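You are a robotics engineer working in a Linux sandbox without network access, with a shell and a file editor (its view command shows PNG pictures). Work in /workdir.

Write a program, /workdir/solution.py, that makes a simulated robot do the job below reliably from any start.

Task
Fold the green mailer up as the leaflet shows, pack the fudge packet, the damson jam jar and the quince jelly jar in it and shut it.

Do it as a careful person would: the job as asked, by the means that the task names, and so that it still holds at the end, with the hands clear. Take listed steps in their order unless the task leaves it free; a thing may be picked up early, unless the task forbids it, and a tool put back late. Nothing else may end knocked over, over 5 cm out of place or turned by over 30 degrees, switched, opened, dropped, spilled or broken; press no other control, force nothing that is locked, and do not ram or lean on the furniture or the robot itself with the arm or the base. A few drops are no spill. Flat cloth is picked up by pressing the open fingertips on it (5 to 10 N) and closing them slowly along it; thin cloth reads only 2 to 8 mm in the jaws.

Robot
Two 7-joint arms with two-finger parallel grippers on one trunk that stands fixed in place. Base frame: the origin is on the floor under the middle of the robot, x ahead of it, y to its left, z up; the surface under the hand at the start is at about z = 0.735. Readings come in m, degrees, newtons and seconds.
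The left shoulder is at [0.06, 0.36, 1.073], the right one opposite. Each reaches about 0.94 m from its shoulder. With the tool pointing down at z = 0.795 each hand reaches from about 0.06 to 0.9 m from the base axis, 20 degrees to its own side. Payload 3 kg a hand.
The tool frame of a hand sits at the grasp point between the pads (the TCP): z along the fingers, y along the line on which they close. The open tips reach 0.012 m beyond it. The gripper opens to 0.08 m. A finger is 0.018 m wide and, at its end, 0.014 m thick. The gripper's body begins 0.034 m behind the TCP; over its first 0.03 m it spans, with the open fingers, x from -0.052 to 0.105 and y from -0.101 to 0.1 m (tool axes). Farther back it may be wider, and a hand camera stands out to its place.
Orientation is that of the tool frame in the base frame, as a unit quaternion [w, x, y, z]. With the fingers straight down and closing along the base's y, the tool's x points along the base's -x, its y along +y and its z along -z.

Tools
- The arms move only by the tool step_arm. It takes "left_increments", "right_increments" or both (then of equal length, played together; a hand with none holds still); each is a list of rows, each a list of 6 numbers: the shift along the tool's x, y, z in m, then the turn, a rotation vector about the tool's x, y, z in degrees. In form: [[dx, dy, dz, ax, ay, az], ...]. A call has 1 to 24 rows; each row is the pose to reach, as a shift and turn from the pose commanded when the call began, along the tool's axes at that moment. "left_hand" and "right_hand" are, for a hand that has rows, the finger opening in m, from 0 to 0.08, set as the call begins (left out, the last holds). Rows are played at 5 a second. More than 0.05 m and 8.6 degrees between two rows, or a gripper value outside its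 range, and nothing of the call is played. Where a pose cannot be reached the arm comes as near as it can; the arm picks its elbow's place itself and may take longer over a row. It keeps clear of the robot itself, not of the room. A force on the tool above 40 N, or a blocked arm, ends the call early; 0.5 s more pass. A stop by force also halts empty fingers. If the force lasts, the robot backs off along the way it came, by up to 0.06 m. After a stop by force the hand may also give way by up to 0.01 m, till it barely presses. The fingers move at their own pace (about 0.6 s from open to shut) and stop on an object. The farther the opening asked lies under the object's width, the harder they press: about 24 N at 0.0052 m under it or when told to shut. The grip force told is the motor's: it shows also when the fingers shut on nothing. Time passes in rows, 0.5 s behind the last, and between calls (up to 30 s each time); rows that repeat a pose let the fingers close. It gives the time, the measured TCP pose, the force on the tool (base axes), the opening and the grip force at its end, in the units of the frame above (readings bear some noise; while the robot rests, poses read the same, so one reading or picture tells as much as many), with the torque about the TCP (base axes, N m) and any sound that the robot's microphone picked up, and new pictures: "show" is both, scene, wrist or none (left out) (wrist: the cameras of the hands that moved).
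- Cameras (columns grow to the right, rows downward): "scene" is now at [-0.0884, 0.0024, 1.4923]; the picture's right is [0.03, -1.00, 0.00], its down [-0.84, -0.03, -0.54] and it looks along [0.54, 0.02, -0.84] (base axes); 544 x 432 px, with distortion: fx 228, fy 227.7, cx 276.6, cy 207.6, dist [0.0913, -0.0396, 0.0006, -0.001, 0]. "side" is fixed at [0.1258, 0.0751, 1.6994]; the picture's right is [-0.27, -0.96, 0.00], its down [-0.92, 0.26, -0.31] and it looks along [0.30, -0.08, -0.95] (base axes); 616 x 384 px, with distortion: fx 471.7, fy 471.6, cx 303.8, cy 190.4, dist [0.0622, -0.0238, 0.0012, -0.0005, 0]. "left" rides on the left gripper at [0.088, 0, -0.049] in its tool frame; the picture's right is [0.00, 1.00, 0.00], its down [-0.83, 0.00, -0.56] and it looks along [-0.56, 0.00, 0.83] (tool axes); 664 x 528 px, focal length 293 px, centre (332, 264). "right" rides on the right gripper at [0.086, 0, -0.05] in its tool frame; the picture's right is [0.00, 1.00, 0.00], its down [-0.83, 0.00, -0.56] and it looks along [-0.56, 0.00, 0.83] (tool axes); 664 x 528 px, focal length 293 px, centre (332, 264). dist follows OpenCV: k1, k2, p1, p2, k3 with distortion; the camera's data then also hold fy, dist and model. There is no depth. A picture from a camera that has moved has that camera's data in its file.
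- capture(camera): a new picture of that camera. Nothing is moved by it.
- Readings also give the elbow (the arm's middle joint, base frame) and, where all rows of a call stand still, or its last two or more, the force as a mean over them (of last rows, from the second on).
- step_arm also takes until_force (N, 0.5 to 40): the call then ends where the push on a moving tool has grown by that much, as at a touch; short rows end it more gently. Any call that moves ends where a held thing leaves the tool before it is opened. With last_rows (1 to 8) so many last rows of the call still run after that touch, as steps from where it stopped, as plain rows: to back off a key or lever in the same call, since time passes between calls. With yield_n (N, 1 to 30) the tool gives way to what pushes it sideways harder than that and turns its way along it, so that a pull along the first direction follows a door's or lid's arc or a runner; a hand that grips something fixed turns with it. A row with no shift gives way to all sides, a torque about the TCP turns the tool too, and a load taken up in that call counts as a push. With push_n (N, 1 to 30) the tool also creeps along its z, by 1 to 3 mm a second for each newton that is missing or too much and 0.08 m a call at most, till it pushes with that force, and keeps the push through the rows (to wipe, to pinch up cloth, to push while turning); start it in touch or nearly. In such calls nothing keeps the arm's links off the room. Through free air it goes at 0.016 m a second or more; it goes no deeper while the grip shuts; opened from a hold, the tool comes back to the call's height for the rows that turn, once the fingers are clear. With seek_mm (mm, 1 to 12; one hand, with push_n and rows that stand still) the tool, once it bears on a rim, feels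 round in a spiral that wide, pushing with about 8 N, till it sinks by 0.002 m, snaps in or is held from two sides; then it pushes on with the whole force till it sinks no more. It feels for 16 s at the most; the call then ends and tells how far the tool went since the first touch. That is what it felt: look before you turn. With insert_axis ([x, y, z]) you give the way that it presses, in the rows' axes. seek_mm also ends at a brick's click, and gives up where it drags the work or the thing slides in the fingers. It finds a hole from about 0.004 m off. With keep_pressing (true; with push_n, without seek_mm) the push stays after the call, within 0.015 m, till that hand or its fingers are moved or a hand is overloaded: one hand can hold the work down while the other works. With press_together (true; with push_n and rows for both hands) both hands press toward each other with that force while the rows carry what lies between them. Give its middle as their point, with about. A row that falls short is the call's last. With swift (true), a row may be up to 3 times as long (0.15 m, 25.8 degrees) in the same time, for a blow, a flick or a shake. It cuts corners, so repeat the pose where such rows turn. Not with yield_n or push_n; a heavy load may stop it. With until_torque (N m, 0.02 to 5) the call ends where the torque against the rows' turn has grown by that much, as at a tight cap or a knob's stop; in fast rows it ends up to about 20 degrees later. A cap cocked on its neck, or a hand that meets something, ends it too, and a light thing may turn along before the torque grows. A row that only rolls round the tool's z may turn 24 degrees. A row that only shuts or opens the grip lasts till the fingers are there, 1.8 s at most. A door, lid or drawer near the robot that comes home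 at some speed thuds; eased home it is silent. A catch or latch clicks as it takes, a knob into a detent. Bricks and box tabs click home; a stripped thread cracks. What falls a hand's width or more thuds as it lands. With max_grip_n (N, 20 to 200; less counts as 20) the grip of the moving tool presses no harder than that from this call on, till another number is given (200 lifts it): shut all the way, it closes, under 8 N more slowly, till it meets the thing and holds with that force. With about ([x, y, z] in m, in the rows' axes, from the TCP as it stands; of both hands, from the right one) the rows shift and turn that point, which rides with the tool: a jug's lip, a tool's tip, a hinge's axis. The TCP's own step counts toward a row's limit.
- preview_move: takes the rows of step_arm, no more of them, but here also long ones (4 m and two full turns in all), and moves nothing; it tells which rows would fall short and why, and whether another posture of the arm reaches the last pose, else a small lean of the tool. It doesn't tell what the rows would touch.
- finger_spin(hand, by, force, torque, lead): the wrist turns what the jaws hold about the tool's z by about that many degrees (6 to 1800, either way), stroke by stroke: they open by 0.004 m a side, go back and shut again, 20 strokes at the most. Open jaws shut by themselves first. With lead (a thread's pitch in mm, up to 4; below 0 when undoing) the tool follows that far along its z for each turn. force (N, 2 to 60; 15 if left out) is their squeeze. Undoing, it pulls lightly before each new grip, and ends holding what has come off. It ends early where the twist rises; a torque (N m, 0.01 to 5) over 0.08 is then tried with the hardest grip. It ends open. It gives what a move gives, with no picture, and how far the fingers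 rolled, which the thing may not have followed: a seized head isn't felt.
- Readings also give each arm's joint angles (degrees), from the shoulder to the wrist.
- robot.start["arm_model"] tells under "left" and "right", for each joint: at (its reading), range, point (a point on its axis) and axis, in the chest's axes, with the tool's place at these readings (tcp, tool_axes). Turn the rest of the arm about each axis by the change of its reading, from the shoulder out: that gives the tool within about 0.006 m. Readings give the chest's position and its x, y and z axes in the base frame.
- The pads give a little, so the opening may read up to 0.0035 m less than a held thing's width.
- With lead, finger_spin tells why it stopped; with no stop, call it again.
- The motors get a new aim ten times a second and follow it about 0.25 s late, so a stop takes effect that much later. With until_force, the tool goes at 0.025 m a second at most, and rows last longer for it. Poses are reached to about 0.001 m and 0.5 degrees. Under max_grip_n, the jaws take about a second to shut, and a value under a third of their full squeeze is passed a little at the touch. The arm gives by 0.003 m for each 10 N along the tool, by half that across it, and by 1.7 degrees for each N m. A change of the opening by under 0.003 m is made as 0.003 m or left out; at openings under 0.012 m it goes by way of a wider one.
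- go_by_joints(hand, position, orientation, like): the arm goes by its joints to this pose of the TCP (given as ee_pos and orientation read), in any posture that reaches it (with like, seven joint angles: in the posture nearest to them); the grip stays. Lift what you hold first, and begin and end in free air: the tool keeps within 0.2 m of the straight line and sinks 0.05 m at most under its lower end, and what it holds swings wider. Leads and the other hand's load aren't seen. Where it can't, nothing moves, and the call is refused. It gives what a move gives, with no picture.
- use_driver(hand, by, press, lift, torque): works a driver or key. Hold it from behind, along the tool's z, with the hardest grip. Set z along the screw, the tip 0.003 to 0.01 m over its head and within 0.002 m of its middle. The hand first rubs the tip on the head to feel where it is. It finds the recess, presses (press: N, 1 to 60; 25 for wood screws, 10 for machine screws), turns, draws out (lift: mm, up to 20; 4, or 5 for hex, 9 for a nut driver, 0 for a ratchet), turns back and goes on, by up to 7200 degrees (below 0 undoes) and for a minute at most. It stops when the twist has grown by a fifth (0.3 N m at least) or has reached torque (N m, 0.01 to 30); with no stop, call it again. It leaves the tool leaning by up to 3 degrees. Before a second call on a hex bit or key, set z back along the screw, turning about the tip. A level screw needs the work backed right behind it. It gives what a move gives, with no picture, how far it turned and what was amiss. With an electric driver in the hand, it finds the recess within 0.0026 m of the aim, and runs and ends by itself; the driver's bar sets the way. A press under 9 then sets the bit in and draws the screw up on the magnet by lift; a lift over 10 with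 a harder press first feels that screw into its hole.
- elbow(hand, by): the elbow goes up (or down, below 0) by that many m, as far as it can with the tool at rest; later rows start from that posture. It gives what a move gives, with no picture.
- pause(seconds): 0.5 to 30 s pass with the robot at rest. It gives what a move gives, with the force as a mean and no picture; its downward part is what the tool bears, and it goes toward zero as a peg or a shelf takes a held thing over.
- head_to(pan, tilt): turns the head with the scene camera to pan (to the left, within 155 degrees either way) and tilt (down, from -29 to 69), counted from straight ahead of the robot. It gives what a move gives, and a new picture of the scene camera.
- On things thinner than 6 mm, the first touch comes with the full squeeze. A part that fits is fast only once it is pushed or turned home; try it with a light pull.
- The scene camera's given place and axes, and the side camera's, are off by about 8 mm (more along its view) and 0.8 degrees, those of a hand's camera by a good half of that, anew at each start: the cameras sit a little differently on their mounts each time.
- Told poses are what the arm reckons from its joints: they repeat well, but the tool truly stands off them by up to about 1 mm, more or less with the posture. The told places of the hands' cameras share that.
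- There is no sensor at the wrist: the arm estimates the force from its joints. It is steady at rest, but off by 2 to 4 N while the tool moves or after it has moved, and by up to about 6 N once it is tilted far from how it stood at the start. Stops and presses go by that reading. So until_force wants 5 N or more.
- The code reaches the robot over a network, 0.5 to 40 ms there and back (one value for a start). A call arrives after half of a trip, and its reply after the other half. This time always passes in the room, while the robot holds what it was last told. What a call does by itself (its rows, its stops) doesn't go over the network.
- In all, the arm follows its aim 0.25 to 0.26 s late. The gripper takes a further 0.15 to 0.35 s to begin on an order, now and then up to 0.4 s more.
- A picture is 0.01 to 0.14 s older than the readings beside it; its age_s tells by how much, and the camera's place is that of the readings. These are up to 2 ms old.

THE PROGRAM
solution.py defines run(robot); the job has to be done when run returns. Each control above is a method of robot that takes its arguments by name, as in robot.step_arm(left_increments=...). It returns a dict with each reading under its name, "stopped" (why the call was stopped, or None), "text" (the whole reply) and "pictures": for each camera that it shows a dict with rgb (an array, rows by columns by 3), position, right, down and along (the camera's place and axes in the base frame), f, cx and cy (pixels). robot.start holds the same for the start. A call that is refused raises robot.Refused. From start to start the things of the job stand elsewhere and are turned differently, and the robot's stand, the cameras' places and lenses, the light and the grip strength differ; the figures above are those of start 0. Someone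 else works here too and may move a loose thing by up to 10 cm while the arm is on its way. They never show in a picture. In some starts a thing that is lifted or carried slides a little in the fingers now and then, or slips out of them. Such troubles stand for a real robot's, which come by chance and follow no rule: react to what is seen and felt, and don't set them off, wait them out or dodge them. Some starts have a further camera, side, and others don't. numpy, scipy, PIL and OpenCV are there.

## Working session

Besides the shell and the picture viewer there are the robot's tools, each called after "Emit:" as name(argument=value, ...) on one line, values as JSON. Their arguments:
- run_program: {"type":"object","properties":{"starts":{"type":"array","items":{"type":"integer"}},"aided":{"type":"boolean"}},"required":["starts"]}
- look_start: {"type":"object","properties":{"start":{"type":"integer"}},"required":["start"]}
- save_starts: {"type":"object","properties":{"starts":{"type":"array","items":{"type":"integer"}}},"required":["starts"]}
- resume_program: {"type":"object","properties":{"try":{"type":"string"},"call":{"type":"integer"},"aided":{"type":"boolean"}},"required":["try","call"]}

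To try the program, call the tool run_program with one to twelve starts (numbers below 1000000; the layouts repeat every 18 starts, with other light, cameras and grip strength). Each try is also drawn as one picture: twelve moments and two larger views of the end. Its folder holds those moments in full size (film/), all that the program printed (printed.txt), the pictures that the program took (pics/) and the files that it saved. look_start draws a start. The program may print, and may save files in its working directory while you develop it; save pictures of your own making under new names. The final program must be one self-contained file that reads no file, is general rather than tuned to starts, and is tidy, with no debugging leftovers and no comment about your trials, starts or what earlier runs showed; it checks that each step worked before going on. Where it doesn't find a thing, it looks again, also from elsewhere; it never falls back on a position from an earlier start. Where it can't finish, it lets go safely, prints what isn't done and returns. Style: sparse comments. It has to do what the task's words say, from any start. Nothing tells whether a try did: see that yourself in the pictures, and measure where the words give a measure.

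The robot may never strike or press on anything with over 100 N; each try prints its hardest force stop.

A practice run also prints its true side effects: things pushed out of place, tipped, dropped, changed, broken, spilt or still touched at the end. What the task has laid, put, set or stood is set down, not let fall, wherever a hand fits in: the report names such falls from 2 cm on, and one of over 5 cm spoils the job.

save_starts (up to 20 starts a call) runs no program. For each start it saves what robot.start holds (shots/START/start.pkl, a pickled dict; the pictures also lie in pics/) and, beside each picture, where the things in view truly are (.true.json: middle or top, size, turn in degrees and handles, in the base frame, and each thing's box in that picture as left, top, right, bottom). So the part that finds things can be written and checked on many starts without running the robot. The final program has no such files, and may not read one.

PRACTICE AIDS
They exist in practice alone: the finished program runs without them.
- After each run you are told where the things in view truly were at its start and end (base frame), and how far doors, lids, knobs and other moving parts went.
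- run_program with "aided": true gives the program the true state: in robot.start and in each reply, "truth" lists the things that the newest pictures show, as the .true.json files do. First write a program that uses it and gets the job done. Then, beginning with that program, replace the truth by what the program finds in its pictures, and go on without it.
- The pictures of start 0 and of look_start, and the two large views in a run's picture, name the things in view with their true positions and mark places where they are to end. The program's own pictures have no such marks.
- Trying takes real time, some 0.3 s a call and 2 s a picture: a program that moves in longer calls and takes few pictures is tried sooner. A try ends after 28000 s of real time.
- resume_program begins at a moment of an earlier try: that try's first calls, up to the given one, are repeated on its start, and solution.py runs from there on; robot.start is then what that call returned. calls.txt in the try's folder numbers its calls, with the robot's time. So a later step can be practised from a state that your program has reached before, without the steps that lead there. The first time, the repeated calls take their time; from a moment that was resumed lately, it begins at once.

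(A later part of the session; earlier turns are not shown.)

```bash
cd /workdir/dev; cat z_dbg.py; cat b_flat.py; cat c_side.py
```

```text
TRUE={'base':'green mailer','front':'front wall','back':'back wall','lid':'lid','flap':'tuck flap'}
for n,w in(('L','left'),('R','right')):
    for k,v in(('fear','front ear'),('bear','back ear'),('out','outer wall'),('top','wall top'),('in','inner wall'),('wing','lid wing')): TRUE[k+n]=w+' '+v
MID={'base':(0,0),'front':(0,-80),'back':(0,80.6),'lid':(0,159.4)}
for n,s in(('L',-1),('R',1)):
    for k,v in(('fear',(108.8,-79)),('bear',(108.8,79)),('out',(122.4,0)),('top',(157.3,0)),('in',(191.3,0)),('wing',(102.5,159.1))): MID[k+n]=(s*v[0],v[1])
TH={}
def trace(rig,reply):
    if 'as was asked' in (reply['stopped'] or ''): return
    ex=[l for l in reply['text'].split('\n') if not l.startswith(('time','left_','right_','chest','head','left joints','right joints','stops so','truth'))]
    print('  MSG',' | '.join(ex)[:260]); say(rig,'  ',*HANDS)
def say(rig,tag,*hs):
    for h in hs: print(f"{tag} {h[0]} p={rig.pose(h)[0].round().astype(int)} F={rig.force(h).round().astype(int)} o={rig.opening(h):.0f} q={np.round(rig.now[h+'_joint angles']).astype(int)}".replace('  ',' '))
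def truth(rig,*cams):
    new={}
    for c in cams or ('scene',):
        for x in rig.call('capture',camera=c).get('truth') or (): new[x['name'].replace('green mailer ','')]=x
    TH.update(new)
    folds={k:TH[v]['now'] for k,v in TRUE.items() if 'now' in TH.get(v,{})}
    def fresh(k): return k=='base' or (TRUE[k] in new and fresh(HINGES[k][0]))
    ks=[k for k in MID if TRUE[k] in new and fresh(k)]
    m=TH.get('green mailer')
    if len(ks)<2: return (m['centre'][0]*1000,m['centre'][1]*1000,m['yaw']),folds,new
    P=np.array([on(k,folds,*MID[k])[:2] for k in ks]); Q=np.array([new[TRUE[k]]['centre'][:2] for k in ks])*1000
    a=(P-P.mean(0))@[1,1j]; b=(Q-Q.mean(0))@[1,1j]; yaw=np.degrees(np.angle((b*a.conj()).sum()))
    return (*(Q.mean(0)-rz(yaw)[:2,:2]@P.mean(0)),yaw),folds,new
def look(rig,tag,*cams,only=None):
    pose,folds,new=truth(rig,*cams); m=TH['green mailer']
    d=rig.axes.T@(vec(*pose[:2],735)-rig.origin)
    print(tag,' '.join(f"{k}={v:.0f}{'?'*(TRUE[k] not in new)}" for k,v in folds.items() if abs(v)>2.5 and (only is None or k in only.split())),f"|{d[0]:.0f},{d[1]:.0f},{wrap(pose[2]-np.degrees(np.arctan2(rig.axes[1,0],rig.axes[0,0]))):.1f}",f"t{m['tilt']}"*(m['tilt']>0))
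    return pose,folds
def see(rig,*cams):
    pose,folds,_=truth(rig,*cams); rig.frame(*pose); return pose,folds
COUNT=[0]
_call=Rig.call
def _counted(self,name,**kw):
    COUNT[0]+=1; return _call(self,name,**kw)
Rig.call=_counted
def mark(t): print('@',COUNT[0],t)
def gf(rig,h): return f"g={rig.now[h+'_grip_force']:.1f}"+' CLICK'*('click' in rig.heard)
_truth=truth
def truth(rig,*cams):
    pose,folds,new=_truth(rig,*cams)
    if 'back wall' not in new:
        for k in('bearL','bearR'):
            if TRUE[k] in new:
                c=rz(-pose[2])@(vec(*new[TRUE[k]]['centre'])*1000-vec(*pose[:2],735))
                folds['back']=min(np.arange(20,110,.5),key=lambda a:np.linalg.norm(on(k,{**folds,'back':a},*MID[k])-c)); new['back wall']=0
    return pose,folds,new
ONLY='front back lid flap outL topL inL'
def st(rig,s,t):
    A=WORKER[s]; e=END[s]
    h=' | '.join(l for l in rig.heard.split('\n') if l and not l.startswith(('time','left_','right_','chest','head','left joints','right joints','stops so','truth')))[:160]
    F=rig.force(A).round(); M=(rig.axes.T@rig.now[A+'_moment']).round(2); g=gf(rig,A)
    pose,f,new=truth(rig,'left','right','scene'); f={**dict.fromkeys(TRUE,np.nan),**f}; o=f['out'+e]; t2=o+f['top'+e]; i=t2+f['in'+e]
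    d=rig.axes.T@(vec(*pose[:2],735)-rig.origin)
    print(t,f"f{f['front']:.0f} b{f['back']:.0f} l{f['lid']:.0f} o{o:.1f} t{f['top'+e]:.1f} tab={90.83+63.02*cs(o)+6.78*cs(t2)+63.9*cs(i):.2f},{1.5+63.02*sn(o)+6.78*sn(t2)+63.9*sn(i):.1f}",g,f"op{rig.opening(A):.1f}",rig.pose(A)[0].round(),F,M,f"box{d[0]:.0f},{d[1]:.0f},{wrap(pose[2]-np.degrees(np.arctan2(rig.axes[1,0],rig.axes[0,0]))):.1f}",'T%s'%TH['green mailer']['tilt'],h)
    return f


def rest(rig, *hands, height=150):
    for h in hands:
        rig.rise(h, height)
        rig.jump(h, rig.local((vec(470, 340 * SIGN[h], rig.origin[2] + 230), DOWN)))


def slide_blank(rig, target):
    """Two fingertips turn and slide the flat blank, stroke by stroke."""
    hub = vec(0, 40, 0)
    for _ in range(8):
        (x, y, yaw), _ = see(rig)
        left = wrap(target[2] - yaw)
        if abs(left) < 3 and np.hypot(target[0] - x, target[1] - y) < 10:
            return
        a = left / max(1, np.ceil(abs(left) / 60))
        rig.frame()
        start, end = vec(x, y, 0) + rz(yaw) @ hub, vec(*target[:2], 0) + rz(target[2]) @ hub

        def poses(t, z):
            line = a * (t - .5)
            return {h: at(hand(180 + line, line + 90 * SIGN[h], 8),
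                          start + (end - start) * t + rz(line) @ vec(0, 115 * SIGN[h], z), y=14 * SIGN[h]) for h in HANDS}

        def play(*marks, **kw):
            rig.move({h: [poses(*m)[h] for m in marks] for h in HANDS}, **kw)

        for h in HANDS:
            rig.jump(h, poses(0, 120)[h])
        play((0, 12), jaws=dict.fromkeys(HANDS, 0))
        play((0, -2), step=3)
        play(*[(t, -2) for t in np.linspace(0, 1, 13)], step=10)
        play((1, 10), (1, 120))
        rest(rig, *HANDS)
        look(rig,'slid')
    raise Trouble('the blank did not slide into place')


def hold_down(rig, h, point, toward, force=18, jaws=45):
    """Presses two fingertips on flat card, with the wrist leaning out of the way."""
    R = hand(toward + 180, toward, 45)
    rig.travel(h, at(R, (*point, 15), -9), 150, jaws)
    rig.go(h, at(R, (*point, 3 - force / 2.4), -9), step=3)


def pad(lean, y, z):
    """The pose that puts the lower edge of the outer open finger's pad there."""
    return at(hand(180, -90, lean), (40, y, z), y=-40)


def lift_edge(rig):
    """A pad bears on the front edge and carries it up until the back crease keeps it off the table."""
    rig.travel('right', pad(3, -124, 7), 100, 80)
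    floor = rig.probe('right', (0, 0, -2.5), 5)[2] - pad(3, 0, 0)[0][2]
    rig.go('right', pad(3, -121, floor + .1))
    crease = rig.probe('right', (0, 2.5, 0), 7)[1] - pad(3, 0, 0)[0][1] + 160.3

    def arc(a):
        r = 161 - np.interp(a, (0, 30), (3, 5))
        return pad(3, crease - r * cs(a), floor + .1 + r * sn(a))

    rig.go('right', arc(0), step=1)
    rig.go('right', *map(arc, np.r_[1:8, 8:49:2]), shifted(arc(48), 0, -30, 6), step=8)
    return crease - 49


def wall_pose(base, wall, height=47, x=40, camera=180):
    """The pose that holds the front wall at one slope while the base is rolled up to another."""
    p = vec(x, 49 - 98 * cs(base) - height * cs(wall), 1.5 + 98 * sn(base) + height * sn(wall))
    return p, rx(90 - wall) @ hand(camera)


def scoop_wall(rig):
    """The same finger goes under the raised edge, carries it up, and the jaws shut on the wall."""
    def under(a, lean):
        return pad(lean, 49 - 161 * cs(a) + 27 * sn(lean), 161 * sn(a) - 27 * cs(lean))

    rig.travel('right', pad(40, -150, 14), 80, swivel=0)
    rig.go('right', pad(40, -102, 14), *[under(a, 42) for a in (14, 20, 26, 33)], step=8)
    look(rig,'under','right'); say(rig,'under','right')
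    rig.grip('right', 0)


def roll(rig, height, *slopes, **kw):
    """Carries the held front wall through these pairs of base and wall slopes."""
    path = [wall_pose(*(np.array(a) + t * np.subtract(b, a)), height)
            for a, b in zip(slopes, slopes[1:]) for t in np.linspace(0, 1, 9)[1:]]
    rig.go('right', *path, step=10, swing=5, **kw)


def crease_back(rig):
    """Rolls the base up over the lid, and returns how high up the front wall is held."""
    _, y, z = rig.pose('right')[0]
    height = np.hypot(49 - y, z - 1.5) - 98
    roll(rig, height, (47, 48), (74, 72), (44, 48))
    rig.by('left', 0, 0, 20, step=10)
    hold_down(rig, 'left', (-45, 198), 90, 15, 70)
    roll(rig, height, (44, 48), (92, 86))
    height = rig.probe('right', (0, 0, -2.5), 9, 7)[2] - 99.5
    print('height',height); look(rig,'92','right','scene')
    roll(rig, height, (92, 86), (118, 100), strict=False)
    say(rig,'122',*HANDS); look(rig,'122','right','scene')
    roll(rig, height, (108, 95), (70, 70))
    return height


WORKER = {1: 'left', -1: 'right'}
END = {1: 'R', -1: 'L'}


def front_grip(s, slope, height=47):
    """Holds the front wall at the end away from side s."""
    return on('front', {'front': slope}, -s * 68, -49 - height), rx(90 - slope) @ hand(90 + 90 * s, 90 + 90 * s, 25)


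def drawn_back(pose, by):
    return pose[0] - by * pose[1][:, 2], pose[1]


def take_front(rig, s, slope):
    h, held = WORKER[-s], max(slope, 62)
    R = front_grip(s, held)[1]
    rig.travel(h, (front_grip(s, slope, 95)[0], R), 200, 40, 25)
    rig.go(h, (front_grip(s, slope)[0], R), step=10)
    rig.grip(h, 0)
    rig.go(h, front_grip(s, held), step=5)


def let_go(rig, h, jaws=40):
    rig.grip(h, jaws, 3)
    up = np.cross((1, 0, 0), rig.aim(h)[1][:, 1])
    rig.by(h, *(60 * up * np.sign(up[2])), step=20)


def carry(rig, h, target):
    """Moves the held mailer to a place and heading."""
    held, yaw = rig.aim(h), np.degrees(np.arctan2(rig.axes[1, 0], rig.axes[0, 0]))
    start, path = vec(*rig.origin[:2], yaw), []
    way = vec(*target) - start
    way[2] = wrap(way[2])
    for t in np.linspace(0, 1, 13):
        rig.frame(*(start + t * way))
        path.append(rig.world(shifted(held, 0, 0, 4)))
    rig.go(h, *map(rig.local, path), held, step=20)


def sideways(s, lean=58):
    return hand(90 + 90 * s, 90 - 90 * s, lean)


def fold_ears(rig, s, folds):
    h, R = WORKER[s], sideways(s)
    for ear, wall, y in (('bear', 'back', 1), ('fear', 'front', -1)):
        def pose(e, gap=0):
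            p, _ = against(R, ear + END[s], {**folds, ear + END[s]: e}, s * 119.4, y * 70, gap=gap)
            up = vec(0, y * cs(folds[wall]), sn(folds[wall]))
            return p + up * (36 - p[2]) / up[2], R

        before = shifted(pose(0, 16), s * 40, 0, 3)
        if y > 0:
            rig.travel(h, before, 150, 0)
        else:
            rig.go(h, before)
        rig.go(h, pose(0, 16), *map(pose, range(10, 121, 10)), step=8)
        rig.by(h, s * 65, 0, 5)


def raise_side(rig, s, folds):
    h, other, R, name = WORKER[s], WORKER[-s], sideways(s), END[s]

    def pose(a, r):
        return against(R, 'out' + name, {'out' + name: a}, s * (90.8 + r), 0)

    rig.go(h, at(R, (s * 250, 0, 45)))
    rig.by(other, 0, 0, 75, step=15)
    rig.go(h, at(R, (s * 250, 0, 27)), at(R, (s * 190, 0, 27)), step=20)
    rig.by(other, 0, 0, -75, step=10)
    rig.go(h, *[pose(a, np.interp(a, (20, 40, 55, 90), (100, 88, 66, 52))) for a in range(20, 121, 5)], step=10)
    rig.call('pause', seconds=25)
    look(rig,'up',h,'scene')
    rig.go(h, shifted(pose(120, 52), s * 70, 0, 60), at(R, (s * 230, 0, 140)))


def lid_push(s, slope, back=0):
    """One open finger bears on the outside of the wing away from side s."""
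    R = hand(90 + 90 * s, 90 + 90 * s, 40)
    return at(R, on('back', {'back': slope}, -s * 88, 174) - vec(0, 28, 0) - back * R[:, 2])


def raise_lid(rig, s, slope):
    h = WORKER[-s]
    rig.travel(h, shifted(lid_push(s, slope, 60), 0, 28, 0), 220, 56)
    rig.go(h, shifted(lid_push(s, slope), 0, 28, 0), step=15)
    rig.go(h, *[lid_push(s, a) for a in np.linspace(slope + 8, 94, 10)], step=6)


def straddle(s, x, z, lean=0, yaw=0):
    """Fingers either side of the side wall; x and z place the middle between their tips."""
    p, R = at(hand(-90, -90, 22), (s * x, -4, z))
    palm, Q = p + R @ vec(15, 0, -35), rz(s * yaw) @ ry(-s * lean)
    return palm + Q @ (p - palm), Q @ R


def hook(rig, s, last):
    """The inner finger draws the inner wall over the ears and down."""
    h = WORKER[s]
    rig.travel(h, straddle(s, 212, 107), 200, 64, 25)
    rig.go(h, *[straddle(s, x, z) for x, z in ((129, 107), (112, 101), (102, 88), (98, 73), (94, 58), (88, 50))],
           last, step=10)


def bear(rig, h, force, way=(0, 0, -1), most=3):
    """Sets the push of a hand along one way; true if a click was heard."""
    for _ in range(12):
        miss = force + rig.force(h) @ way
        if abs(miss) < 1.5:
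            break
        rig.by(h, *np.multiply(way, np.clip(miss / 3.3, -4, most)), step=1)
        if 'click' in rig.heard:
            return True
    return False


def seat_tab(rig, s):
    """One finger sweeps the tab over its slot, and the palm presses it home."""
    h, out = WORKER[s], (s, 0, 0)
    bear(rig, h, 10); st(rig,s,'10')
    bear(rig, h, 16, out, 2); st(rig,s,'out')
    bear(rig, h, 7); st(rig,s,'7')
    bear(rig, h, 16, out, 2); st(rig,s,'out')
    bear(rig, h, 14); st(rig,s,'14')
    bear(rig, h, 4, out); st(rig,s,'back')
    r=bear(rig, h, 32); st(rig,s,'32')
    return r
```

```bash
cd /workdir/dev; for f in m1 m2 m3 m4 m5 m6 m7; do echo "#--- $f"; cat $f.py; done; echo; echo ======096; sed -n '/^def straddle/,$p' ../runs/096_start4/solution.py; cat ../runs/095_start4/printed.txt | head -30
```

```text
#--- m1
def park(rig,h,p,yaw,z,to):
    R=hand(180+yaw); rig.travel(h,(vec(*p,z),R),150,75); rig.grip(h,0,5); rig.travel(h,(vec(*to,z+.5),DOWN),90,step=15); rig.grip(h,70); rig.by(h,0,0,100)
def run(robot):
    rig=Rig(robot); rest(rig,*HANDS); truth(rig)
    J=sorted([vec(*TH[k]['centre'][:2])*1000 for k in('damson jam jar','quince jelly jar')],key=lambda p:p[0])
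    park(rig,'left',J[0],0,24,(380,470)); park(rig,'left',J[1],0,24,(500,470))
    f=TH['fudge packet']; park(rig,'right',vec(*f['centre'][:2])*1000,wrap(f['yaw'],180),15,(420,-440))
    rest(rig,*HANDS)
    slide_blank(rig,(480,-60,0)); see(rig)
    fold_front(rig); look(rig,'front'); see(rig)
    raise_lid(rig); look(rig,'lid')
#--- m2
def trial(rig,h,hinge,edge,x,preload,over,co,marks,name):
    s = np.sign(edge - hinge)
    R, r = rx(s*over)@hand(90 * s), abs(edge - hinge) - preload
    rig.travel(h, at(R, (x, edge + 10 * s, 8), -9), 60, 0)
    rig.go(h, at(R, (x, edge + 4 * s, 1), -9), at(R, (x, edge + s, -1), -9), at(R, (x, edge - preload * s, -1.5), -9), step=1)
    out=[f'{preload},{over},{co}: {rig.force(h)[1:].round()}']; a0=0
    for a1 in marks:
        rig.go(h, *[at(rx(s * a*co) @ R, (x, hinge + s * r * cs(a), r * sn(a) - 1.5), -9) for a in np.arange(a0, a1 + .1, 60 / r)[1:]]); a0=a1
        p,Q=rig.pose(h); c=p+Q@vec(-9,0,TIP); f=truth(rig,h)[1]; e=on(name,f,0,edge,-1.5)
        out.append(f"{a1}:F{rig.force(h)[1]:.0f} slip{c[2]-e[2]:.1f} "+'/'.join(f"{f.get(k,0):.0f}" for k in (('front',) if s<0 else ('back','lid','flap'))))
        if abs(rig.force(h)[1])<2.5: break
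    print(*out,sep=' | ')
    rig.by(h,0,15*s,0,step=3)
def run(robot):
    rig=Rig(robot); COUNT[0]=34
    see(rig)
    hold_down(rig, 'left', (-20, 30), 90, True, 22)
    for v in ((4,0,1),(5,3,1),(6,4,.5),(5,8,0)): trial(rig,'right',-49,-112,25,*v,(3,6,9,12,16),'front')
    say(rig,'h','left')
    rig.by('left', 0, 0, 30, step=5); rest(rig, *HANDS); see(rig)
    hold_down(rig, 'right', (0, -25), -90, False, 22)
    for v in ((3,0,1),(3,4,1.5),(4,4,1.5),(3,10,0)): trial(rig,'left',49,263,0,*v,(1.5,3,5,8,12),'flap')
#--- m3
def edge_lift(rig,x=10,want=10.5,over=5,co=.3,top=30):
    h='right'; R=rx(-over)@hand(-90)
    rig.travel(h, at(R, (x, -124, 8), -9), 100, 0)
    rig.go(h, at(R, (x, -119, 1.5), -9), at(R, (x, -116, -.3), -9), step=2)
    f0=rig.force(h)[1]; y=-109
    for _ in range(6):
        rig.go(h, at(R,(x,y,-.3),-9), step=1.5); f=f0-rig.force(h)[1]; print(' y',round(y,1),'f',round(f,1),rig.force(h).round(),rig.force('left').round())
        if f>want-1.5: break
        y+=min(3,(want-f)/2.2)
    r=-49-y
    rig.go(h, *[at(rx(-a*co) @ R, (x, -49 - r * cs(a), r * sn(a) - .3), -9) for a in np.arange(0, top + .1, 3)[1:]])
    p,Q=rig.pose(h); c=p+Q@vec(-9,0,TIP); fo=truth(rig,h)[1]; e=on('front',fo,0,-112,-1.5)
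    print('F',rig.force(h).round(),rig.force('left').round(),'slip',round(c[2]-e[2],1),'front',fo['front'],'back',fo['back'],'tilt',TH['green mailer']['tilt'])
def run(robot):
    rig=Rig(robot); COUNT[0]=34
    see(rig)
    hold_down(rig, 'left', (-10, 15), 90, True, 19); say(rig,'hold','left')
    edge_lift(rig)
    R = hand(-90, -90, 15)
    rig.go('right', at(R, (10, -94, 25), -9), step=2, swing=3)
    look(rig,'ramp','right'); say(rig,'ramp','right')
    def arc(a0,a1,**kw): rig.go('right', *[at(R, on('front', {'front': a}, 10, -94, -1.5), -9) for a in np.linspace(a0,a1,int(abs(a1-a0)/5)+1)],**kw)
    arc(40,90); look(rig,'90','right'); say(rig,'90','right'); arc(90,40); look(rig,'rel','right')
    arc(40,90); rig.call('pause',seconds=30); arc(90,40); look(rig,'rel after 30s','right')
    rig.call('pause',seconds=30); look(rig,'30s later','right')
    arc(40,115); look(rig,'115','right'); say(rig,'115','right'); arc(115,45); look(rig,'rel','right')
    arc(45,115); rig.call('pause',seconds=30); arc(115,45); look(rig,'rel after 30s','right')
    rig.call('pause',seconds=30); look(rig,'30s later','right'); mark('end')
#--- m4
def run(robot):
    rig=Rig(robot); COUNT[0]=111
    see(rig,'right','scene'); h=41.4
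    def f(): return truth(rig,'right')[1]['front']
    for t in (0,0,0,30,30,0):
        rig.grip('right',0); roll(rig,h,(0,75),(0,106)); a=f()
        if t: rig.call('pause',seconds=t)
        roll(rig,h,(0,106),(0,75)); rig.grip('right',60); b=f(); rig.call('pause',seconds=10); print(t,a,b,f())
    look(rig,'end','right','scene')
#--- m5
import re
def run(robot):
    rig=Rig(robot)
    rig.jump('right',at(DOWN,(250,-100,100)))
    def pv(p,R):
        p0,R0=rig.goal['right']; a=rig.world(at(R,(p[0],p[1],100))); b=rig.world(at(R,p))
        rows=[[*map(float,R0.T@(x-p0)/1000),*map(float,Rotation.from_matrix(R0.T@Q).as_rotvec(degrees=True))] for x,Q in(a,b)]
        t=robot.preview_move(right_increments=rows)['text']; m=re.search(r'short by ([\d.]+)',t)
        return (round(p[2]+1000*float(m.group(1))) if m else 'ok')
    for nm,R in(('down',DOWN),('B20',hand(0,180,20)),('A0',hand(-90))):
      for y in(-50,100):
        print(nm,y,[(x,pv((x,y,-30),R)) for x in(150,155,160,165,170,175,180,190,200,220,240,260)])
#--- m6
ONLY='front back outL topL inL fearL bearL'
def run(robot):
    rig=Rig(robot); COUNT[0]=111
    _,f=see(rig,'right','scene'); rig.grip('right',0)
    carry(rig,'right',(470,0,90)); let_go(rig,'right'); _,f=see(rig,'right','scene')
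    for s in (1,-1):
        A,B=WORKER[s],WORKER[-s]
        take_front(rig,s,f['front'])
        if s<0: let_go(rig,A)
        _,f=see(rig,B,'scene'); mark('held')
        fold_ears(rig,s,f); raise_side(rig,s,f); _,f=look(rig,'side',A,'scene'); mark('side')
    rig.go(B,*[front_grip(s,a) for a in (72,80,87)],step=5); see(rig,'left','scene'); look(rig,'B','left','scene'); mark('front')
    hook(rig,s); mark('hooked')
    let_go(rig,B,30); _,f=look(rig,'free','left','right','scene',only=ONLY); say(rig,'',A); mark('free')
#--- m7
def run(robot):
    rig=Rig(robot); COUNT[0]=203; s=-1; A,B=WORKER[s],WORKER[-s]; _,f=see(rig,"left","scene")
    S=lambda t: st(rig,s,t)
    rig.go(B,front_grip(s,90),step=3)
    hook(rig,s,straddle(s,87.5,41,5.5,12)); rig.probe(A,(0,0,-2),12,12); print(); S('palm'); mark('palm')
    rig.grip(B,20); let_go(rig,B,26); f=S('free'); mark('free')
    rest(rig,B)
    raise_lid(rig,s,f['back']); S('lid'); mark('lid')
    rig.grip(A,26)
    z=41+rig.aim(A)[0][2]-straddle(s,87.5,41,5.5,12)[0][2]; print('z',z)
    for lean,yaw,dz in((3.5,12,-2),(1.5,12,-4),(0,12,-5),(0,0,-5)):
        rig.go(A,straddle(s,87.5,z+dz,lean,yaw),step=1,swing=1); S(f'{lean},{yaw}')
    rig.by(B,0,25,0,step=5); rig.by(B,60,30,60); rest(rig,B); f=S('P'); mark('P')
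    take_front(rig,s,f['front']); rig.go(B,front_grip(s,89),step=3); S('anchored'); mark('anchored')
    seat_tab(rig,s); mark('seated')

======096
def straddle(s, x, z, lean=0, y=-18):
    """Fingers either side of the side wall; x and z place the middle between their tips."""
    return at(ry(-s * lean) @ hand(-90, -90, 22) @ rz(-s * lean), (s * x, y, z))


def hook(rig, s, last):
    """The inner finger draws the inner wall over the ears and down."""
    h = WORKER[s]
    rig.travel(h, straddle(s, 212, 107), 200, 64, 25)
    rig.go(h, *[straddle(s, x, z) for x, z in ((129, 107), (112, 101), (102, 88), (98, 73), (94, 58), (88, 50))],
           last, step=10)


def bear(rig, h, force):
    """Sets the downward push of a hand that is in touch; true if a click was heard."""
    for _ in range(9):
        miss = force - np.linalg.norm(rig.force(h))
        if abs(miss) < 1.5:
            break
        rig.by(h, 0, 0, -np.clip(miss / 3.3, -4, 3), step=1)
        if 'click' in rig.heard:
            return True
    return False


def sweep_tab(rig, s):
    """Squeezes the roll while the palm keeps its top down, easing off until the tab slides over its slot."""
    h = WORKER[s]
    bear(rig, h, 13)
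    rig.grip(h, 19)
    bear(rig, h, 10); st(rig,s,'19')
    rig.grip(h, 9); st(rig,s,'9')
    for _ in range(8):
        if rig.opening(h) < 10.4 or rig.force(h)[2] < 5:
            break
        rig.by(h, 0, 0, .5); st(rig,s,'ease')


def press_tab(rig, s):
    """The palm starts the tab in its slot, the jaws let go, and the palm presses it home."""
    h = WORKER[s]
    clicked = bear(rig, h, 32); st(rig,s,'32')
    rig.grip(h, 18, 6); st(rig,s,'open')
    rig.goal[h] = rig.measured(h)
    clicked = clicked or 'click' in rig.heard or bear(rig, h, 32); st(rig,s,'again')
    if not clicked:
        rig.go(h, shifted(rig.pose(h), 0, 0, 4), step=2)
        rig.by(h, 0, 22, 0, step=8)
        clicked = bear(rig, h, 33); st(rig,s,'further back')
    return clicked
def run(robot):
    rig=Rig(robot); COUNT[0]=367; s=1; A,B=WORKER[s],WORKER[-s]; _,f=see(rig,"left","right","scene")
    hook(rig,s,straddle(s,87.5,34,0,-8)); st(rig,s,'hooked'); look(rig,'',A,'scene'); mark('hooked')
    rig.grip(A,26); st(rig,s,'26')
    let_go(rig,B,26); rest(rig,B); rig.grip(A,9.3); st(rig,s,'9'); mark('clamped')
    ok=press_tab(rig,s); mark('seated')
    if not ok: return
    rig.grip(A,40); rig.by(A,0,-30,75,step=15); rest(rig,A); look(rig,'done','left','right','scene'); mark('two')
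up f80 b80 l0 o89.7 t75.6 tab=83.26,2.4 g=0.0 op17.7 [-88. -16.  42.] [1. 0. 3.] [0.1  0.27 0.06] box0,2,-0.2 
back f80 b80 l0 o89.7 t75.1 tab=83.39,2.4 g=0.1 op17.7 [-88.   7.  42.] [ 1. -2.  2.] [0.35 0.14 0.1 ] box-0,3,-0.4 
15 f80 b80 l0 o89.9 t75.1 tab=83.39,2.4 g=0.1 op17.7 [-88.   6.  41.] [ 0.  3. 14.] [-0.21  0.07  0.09] box0,3,-0.4 
24 f80 b80 l0 o89.7 t75.1 tab=83.39,2.4 g=0.0 op17.7 [-88.   6.  40.] [ 0.  6. 24.] [-0.58  0.05  0.11] box0,2,-0.3 
32 f81 b81 l0 o89.7 t75.1 tab=83.39,2.4 g=0.0 CLICK op17.7 [-88.   5.  40.] [-0.  5. 27.] [-0.59  0.06  0.15] box0,2,-0.3 heard: click
@ 345 seated
free f81 b87 l0 o89.6 t79.8 tab=88.51,2.0 g=0.1 op29.7 [-340.    3.  230.] [2. 0. 1.] [-0.03  0.47  0.08] box0,0,0.0 
@ 355 one
held f87 b88 l0 o58.1 t0.1 tab=160.42,115.7 g=0.2 op55.9 [343.  -7. 230.] [0. 0. 2.] [-0.11 -0.02 -0.18] box0,1,0.4 
@ 367 held
   probe -0.3   probe -0.2   probe -0.6   probe -0.7   probe -0.5   probe 0.5   probe 1.5   probe 6.0   probe 11.2   probe 16.0
hooked f87 b88 l0 o90.4 t98.9 tab=50.41,8.9 g=0.6 op64.0 [ 88. -24.  38.] [-1.  3. 18.] [-0.58 -0.01  0.03] box-0,0,-0.1 
@ 385 hooked
P f87 b88 l-0 o89.0 t98.0 tab=61.88,4.2 g=0.4 op26.2 [ 88. -26.  37.] [-0. -1. 20.] [-0.73 -0.18  0.05] box8,3,-0.7 
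@ 395 P
19 f87 b88 l-0 o90.1 t87.3 tab=66.33,3.4 g=17.3 op21.5 [ 88. -24.  37.] [ 0. -2. 10.] [-0.74  0.09  0.02] box7,2,0.2 
9 f87 b88 l-0 o89.8 t86.9 tab=67.10,3.4 g=33.8 op20.8 [ 89. -24.  37.] [ 2. -2. 11.] [-0.68  0.17  0.03] box7,3,0.3 
ease f87 b88 l-0 o89.4 t86.9 tab=67.54,3.4 g=32.3 op20.5 [ 89. -24.  38.] [ 1. -0.  9.] [-0.58  0.04  0.03] box7,2,0.4 
ease f87 b88 l-0 o89.4 t86.9 tab=67.65,3.4 g=33.0 op20.5 [ 89. -24.  38.] [ 1. -0. 10.] [-0.59  0.03  0.03] box7,2,0.4 
ease f87 b88 l-0 o89.2 t86.8 tab=68.08,3.4 g=31.6 op20.4 [ 89. -24.  38.] [-0. -0.  6.] [-0.57  0.11  0.13] box6,2,0.5 
ease f87 b88 l-0 o89.1 t86.8 tab=68.09,3.4 g=32.0 op20.2 [ 89. -24.  38.] [-0. -0.  6.] [-0.58  0.12  0.12] box6,2,0.5 
ease f87 b88 l-0 o89.1 t86.0 tab=68.53,3.4 g=30.1 op19.9 [ 89. -23.  38.] [-0.  0.  4.] [-0.53  0.08  0.16] box6,3,0.8 
32 f87 b88 l-0 o89.2 t85.5 tab=68.64,3.4 g=30.5 op19.8 [ 89. -23.  37.] [ 5.  9. 30.] [-0.67  0.06  0.13] box6,3,0.8 
open f87 b88 l-0 o89.0 t84.9 tab=69.19,3.4 g=11.6 op19.6 [ 89. -23.  38.] [0. 1. 3.] [-0.3   0.05  0.15] box6,3,0.9 
end f87 b88 l-0 o89.2 t84.4 tab=69.19,3.3 g=11.9 op19.7 [ 88. -24.  38.] [ 6.  8. 32.] [-0.44  0.11  0.11] box5,2,0.8 
@ 441 seated
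done front=87 back=88 fearL=89? outL=90 topL=82 inL=104? fearR=89 bearR=86 outR=65 topR=58 inR=47 |289,-74,124.9 t88
@ 448 two
```

View /workdir/start0/pics/000_scene.png

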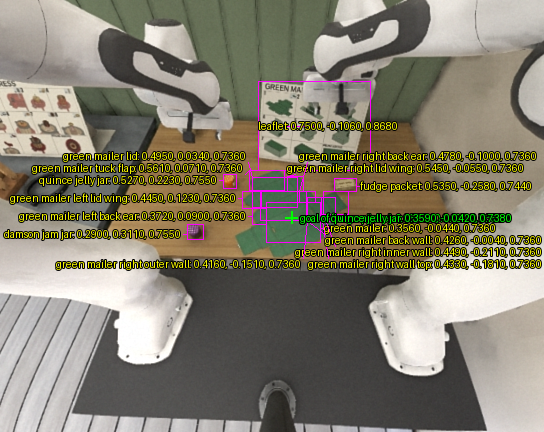

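```bash
cd /workdir; ls runs | tail -12; ls runs/095_start4 runs/095_start4/film; cat dev/geo.py
```

```text
087_start4
088_start4
089_start4
090_start4
091_start4
092_start4
093_start4
094_start4
095_start4
096_start4
097_start4
098_start4
runs/095_start4:
calls.txt
film
film.png
pics
printed.txt
solution.py

runs/095_start4/film:
00_419s.png
01_439s.png
02_445s.png
03_449s.png
04_458s.png
05_468s.png
06_501s.png
07_503s.png
08_505s.png
09_506s.png
10_514s.png
11_524s.png
"""offline geometric model, box frame in mm"""
import numpy as np, mujoco, cv2, itertools
from a_base import *
A=np.array
import kin
def box(x0,x1,y0,y1,z0,z1): return A(list(itertools.product((x0,x1),(y0,y1),(z0,z1))),float)
def prism(poly): return A([(x,y,z) for x,y in poly for z in(-1.5,1.5)],float)
def rect(x0,x1,y0,y1): return [(x0,y0),(x1,y0),(x1,y1),(x0,y1)]
mir=lambda P,sx,sy=1:[(sx*x,sy*y) for x,y in P]
EAR=[(87.5,51),(132.5,51),(132.5,94),(105,110),(87.5,110)]
WING=[(80,115),(96,117),(112,126),(126,141),(133,157),(133,181),(80,199)]
FLAP=[(-74.5,206.6),(74.5,206.6),(74.5,245),(69,258),(56,263),(-56,263),(-69,258),(-74.5,245)]
# name: parent, hinge point, axis, outline
PAN={'base':(None,None,None,rect(-90.8,90.8,-49,49)),
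 'front':('base',(0,-49),(-1,0),rect(-87.5,87.5,-112,-49)),
 'back':('base',(0,49),(1,0),rect(-87.5,87.5,49,112)),
 'lid':('back',(0,112),(1,0),rect(-80,80,112,206.6)),
 'flap':('lid',(0,206.6),(1,0),FLAP)}
for n,s in(('L',-1),('R',1)):
    PAN['fear'+n]=('front',(s*87.5,0),(0,-s),mir(EAR,s,-1)); PAN['bear'+n]=('back',(s*87.5,0),(0,-s),mir(EAR,s))
    PAN['out'+n]=('base',(s*90.8,0),(0,-s),mir(rect(90.8,153.8,-50,50),s))
    PAN['top'+n]=('out'+n,(s*153.8,0),(0,-s),mir(rect(153.8,160.7,-49,49),s))
    PAN['in'+n]=('top'+n,(s*160.7,0),(0,-s),mir([(160.7,-45),(222,-42.5),(222,42.5),(160.7,45)],s))
    PAN['wing'+n]=('lid',(s*80,0),(0,-s),mir(WING,s))
def panels(ang):
    T={}
    for n,(par,h,ax,_) in PAN.items():
        if par is None: T[n]=(np.eye(3),A([0,0,1.5])); continue
        Q=kin.rot(A([*ax,0.]),np.radians(ang.get(n,0))); h=A([*h,0.]); R,t=T[par]
        T[n]=(R@Q,t+R@(h-Q@h))
    return T
def pt(ang,n,x,y,z=0):
    R,t=panels(ang)[n]; return R@A([x,y,z],float)+t
def cyl(r,z0,z1,n=12): return A([(r*np.cos(a),r*np.sin(a),z) for a in np.arange(n)*2*np.pi/n for z in(z0,z1)])
HAND={'body':np.vstack([box(-20,20,-100,100,-34,-35),box(-22,22,-101,101,-45,-46),box(-32,32,-100,100,-80,-92),box(-30,30,-85,85,-99,-100)]),
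 'plug':box(-52,-25,-17,17,-85,-40),'cam':box(72,108,-16,16,-75,-36),'arm':box(20,80,-9,9,-100,-55),'l7':cyl(45,-100,-262)}
def finger(s): return {'tip':box(-9,9,0,s*14,-6,12.3),'root':np.vstack([box(-9,9,0,s*14,-6,-5),box(-10.5,10.5,0,s*26,-33,-34)])}
PARTS={}
for n,v in PAN.items(): PARTS[n]=prism(v[3])
for h in('left','right'):
    for k,v in HAND.items(): PARTS[h[0]+'.'+k]=v
    for s,n in((1,'P'),(-1,'N')):
        for k,v in finger(s).items(): PARTS[h[0]+'.'+k+n]=v
CAPS={'l6':(50,80),'l6b':(42,88),'l5d':(42,20),'l5t':(30,140),'l5':(60,100),'l4':(60,120),'l3':(60,150),'l2':(62,120),'l1':(65,283)}
x='<mujoco><asset>'+''.join(f'<mesh name="{n}" vertex="{" ".join(map(str,(v/1000).ravel()))}"/>' for n,v in PARTS.items())+'</asset><worldbody>'
x+=''.join(f'<body name="{n}" mocap="true"><geom name="{n}" type="mesh" mesh="{n}"/></body>' for n in PARTS)
x+=''.join(f'<body name="{h}.{n}" mocap="true"><geom name="{h}.{n}" type="capsule" size="{r/1000} {l/2000}"/></body>' for h in'lr' for n,(r,l) in CAPS.items())
M=mujoco.MjModel.from_xml_string(x+'</worldbody></mujoco>'); Dd=mujoco.MjData(M)
GID={M.geom(i).name:i for i in range(M.ngeom)}
POSE={}
_q=np.zeros(4)
def put(n,R,t):
    POSE[n]=(R,t); i=M.body_mocapid[M.geom_bodyid[GID[n]]]; Dd.mocap_pos[i]=t/1000; mujoco.mju_mat2Quat(_q,np.ascontiguousarray(R).ravel()); Dd.mocap_quat[i]=_q
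def zframe(z):
    z=z/np.linalg.norm(z); x=np.cross(z,[0,0,1.] if abs(z[2])<.9 else [1.,0,0]); x/=np.linalg.norm(x); return A([x,np.cross(z,x),z]).T
from scipy.optimize import nnls
def hulldist(a,b):
    U,V=verts(a),verts(b); m=U.mean(0); U=U-m; V=V-m; w=1e4
    K=np.vstack([np.hstack([U.T,-V.T]),w*np.r_[np.ones(len(U)),np.zeros(len(V))],w*np.r_[np.zeros(len(U)),np.ones(len(V))]])
    return float(nnls(K,A([0,0,0,w,w]),maxiter=2000)[1])
class Scene:
    def __init__(s,cx=.48,cy=0,yaw=-90): s.c=A([cx,cy,.735]); s.M=rz(yaw); s.q={}; s.has=set(); s.box({})
    def box(s,ang):
        s.ang=dict(ang)
        for n,(R,t) in panels(ang).items(): put(n,R,t)
    def hand(s,h,p,R,op=0):
        p=A(p,float); s.has.add(h)
        for k in HAND: put(h[0]+'.'+k,R,p)
        for g,n in((1,'P'),(-1,'N')):
            for k in('tip','root'): put(h[0]+'.'+k+n,R,p+R[:,1]*g*op/2)
    def arm(s,h,q):
        s.q[h]=q; p,R,P,X=kin.fk(h,q,True); P=(P-s.c)@s.M*1000; X=X@s.M*(A([1,1,1,1,1,-1,1]) if h=='left' else A([-1,1,-1,1,-1,1,-1]))[:,None]; W=P[5]; f=-X[4]; o=np.cross(X[5],X[6]); o*=np.sign(o@(P[6]-W)); u=-X[2]
        C={'l6':(W+30*X[5],X[5]),'l6b':(W+44*o,o),'l5d':(W+75*X[5],X[5]),'l5t':(W-130*f+78*X[5],f),'l5':(W-260*f,f),'l4':(P[3],X[3]),'l3':(P[1]+171*u,u),'l2':(P[1],X[1]),'l1':(P[1]+191*X[0],X[0])}
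        for n,(c,z) in C.items(): put(h[0]+'.'+n,zframe(z),c)
    def world(s,p,R): return s.c+s.M@A(p,float)/1000,s.M@R
    def solve(s,h,p,R,op=0,q0=None,q3=None):
        s.hand(h,p,R,op); q,e=kin.ik(h,*s.world(p,R),s.q[h] if q0 is None else q0,q3=q3); s.arm(h,q); return q,e
    def parts(s,h,arm=True): return [n for n in POSE if n.startswith(h[0]+'.') and (arm or n[2:] not in CAPS)]
    def dist(s,As,Bs,far=60,skip=()):
        mujoco.mj_kinematics(M,Dd); best=(far,None,None); G=Dd.geom_xpos; rb=M.geom_rbound
        for a in As:
            i=GID[a]
            for b in Bs:
                j=GID[b]
                if (a[2:],b) in skip: continue
                d=G[i]-G[j]
                if (d@d)**.5-rb[i]-rb[j]>best[0]/1000: continue
                d=mujoco.mj_geomDistance(M,Dd,i,j,far/1000,None)*1000
                if abs(d)<1e-4: d=hulldist(a,b)
                if d<best[0]-1e-6: best=(round(d,1),a,b)
        return best
    def table(s,As):
        best=(1e3,None)
        for a in As:
            R,t=POSE[a]
            if a[2:] in CAPS: r,l=CAPS[a[2:]]; z=t[2]-abs(R[2,2])*l/2-r+(400 if a[2:]=='l1' else 0)
            else: z=(PARTS[a]@R[2]).min()+t[2]
            if z<best[0]: best=(round(float(z),1),a)
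        return best
def verts(n):
    R,t=POSE[n]
    if n[2:] in CAPS and n[1]=='.':
        r,l=CAPS[n[2:]]; v=np.vstack([cyl(r,-l/2,l/2),cyl(r*.7,-l/2-r*.7,l/2+r*.7),[[0,0,l/2+r],[0,0,-l/2-r]]])
    else: v=PARTS[n]
    return v@R.T+t
from scipy.spatial import ConvexHull
def render(az=-60,el=30,sc=1.3,ctr=(0,0,80),size=(520,460),names=None):
    f=-A([cs(el)*cs(az),cs(el)*sn(az),sn(el)]); r=A([-sn(az),cs(az),0]); u=np.cross(r,f); W,H=size
    im=np.full((H,W,3),235,np.uint8); zb=np.full((H,W),1e9); yy,xx=np.mgrid[:H,:W]
    for n in names or POSE:
        v=verts(n)-A(ctr); P=np.c_[W/2+sc*v@r,H/2-sc*v@u,v@f]; hull=ConvexHull(v)
        col=A((70,160,70) if n in PAN else (200,140,110) if n[0]=='l' else (110,140,220))*(.55 if n[2:] in('cam','plug','arm') else 1)
        for tri,eq in zip(hull.simplices,hull.equations):
            if eq[:3]@f>-1e-3: continue
            T=P[tri]; x0,y0=np.maximum(T[:,:2].min(0).astype(int),0); x1,y1=np.minimum(T[:,:2].max(0).astype(int)+2,(W,H))
            if x1<=x0 or y1<=y0: continue
            m=np.zeros((y1-y0,x1-x0),np.uint8); cv2.fillConvexPoly(m,np.round((T[:,:2]-(x0,y0))*16).astype(np.int32),1,shift=4)
            c=np.linalg.lstsq(np.c_[T[:,:2],np.ones(3)],T[:,2],rcond=None)[0]; z=np.clip(c[0]*xx[y0:y1,x0:x1]+c[1]*yy[y0:y1,x0:x1]+c[2],T[:,2].min(),T[:,2].max())
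            k=(m>0)&(z<zb[y0:y1,x0:x1]); zb[y0:y1,x0:x1][k]=z[k]; im[y0:y1,x0:x1][k]=col*(.7+.3*eq[:3]@A([.3,-.5,.81]))
    e=np.abs(cv2.Laplacian(np.minimum(zb,500),cv2.CV_64F))>5; im[e]//=2
    return im
def overlay(s,pic,names=None,up=2):
    from rect import load,proj
    c=load(pic); im=cv2.resize(c['bgr'],None,fx=up,fy=up,interpolation=cv2.INTER_CUBIC)
    for n in names or POSE:
        w=s.c+verts(n)@s.M.T/1000
        if ((w-A(c['position']))@A(c['along'])).min()<.02: continue
        uv=(proj(c,w)+.5)*up-.5
        cv2.polylines(im,[cv2.convexHull(uv.astype(np.int32))],True,(0,255,255) if n in PAN else (0,0,255),1)
    return im
TIPS=('tipP','tipN','rootP','rootN')
def report(s,h,tag,touch=(),e=0):
    o='left' if h=='right' else 'right'
    sk={(t,n) for t in TIPS for n in touch}
    a=s.dist(s.parts(h),list(PAN),skip=sk); t=s.dist([h[0]+'.'+k for k in TIPS],touch) if touch else None
    b=s.dist(s.parts(h),s.parts(o),120) if o in s.has else None
    f=lambda r:'-' if r is None or r[1] is None else ' '.join(map(str,r))
    print(f'{tag}: q={s.q[h].round().astype(int)}{" IKERR" if e>1e-3 else ""} box[{f(a)}] touch[{f(t)}] arm[{f(b)}] table{s.table([n for n in s.parts(h) if n[2:] not in TIPS])} side {max(abs((s.c+verts(h[0]+'.'+k)@s.M.T/1000)[:,1]).max() for k in('l4','l5','l6','l7')):.2f}')
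Q0={'left':[7,-11,6,141,2,50,12],'right':[17,4,5,117,0,59,22]}
def reach(s,h,pose,op=0,fresh=False):
    """follows the pose from the last one in small steps, as the robot would"""
    if fresh or h not in s.q: s.q[h]=A(Q0[h],float)
    q=s.q[h]; p0,R0=kin.fk(h,q); p1,R1=s.world(*pose); w=Rotation.from_matrix(R0.T@R1).as_rotvec(); n=max(1,int(np.degrees(np.linalg.norm(w))/15),int(np.linalg.norm(p1-p0)/.08))
    for i in range(1,n+1): q,e=kin.ik(h,p0+(p1-p0)*i/n,R0@Rotation.from_rotvec(w*i/n).as_matrix(),q)
    s.hand(h,*pose,op); s.arm(h,q); return e
def chk(s,h,pose,tag,touch=(),op=0,fresh=False): report(s,h,tag,touch,reach(s,h,pose,op,fresh))
```

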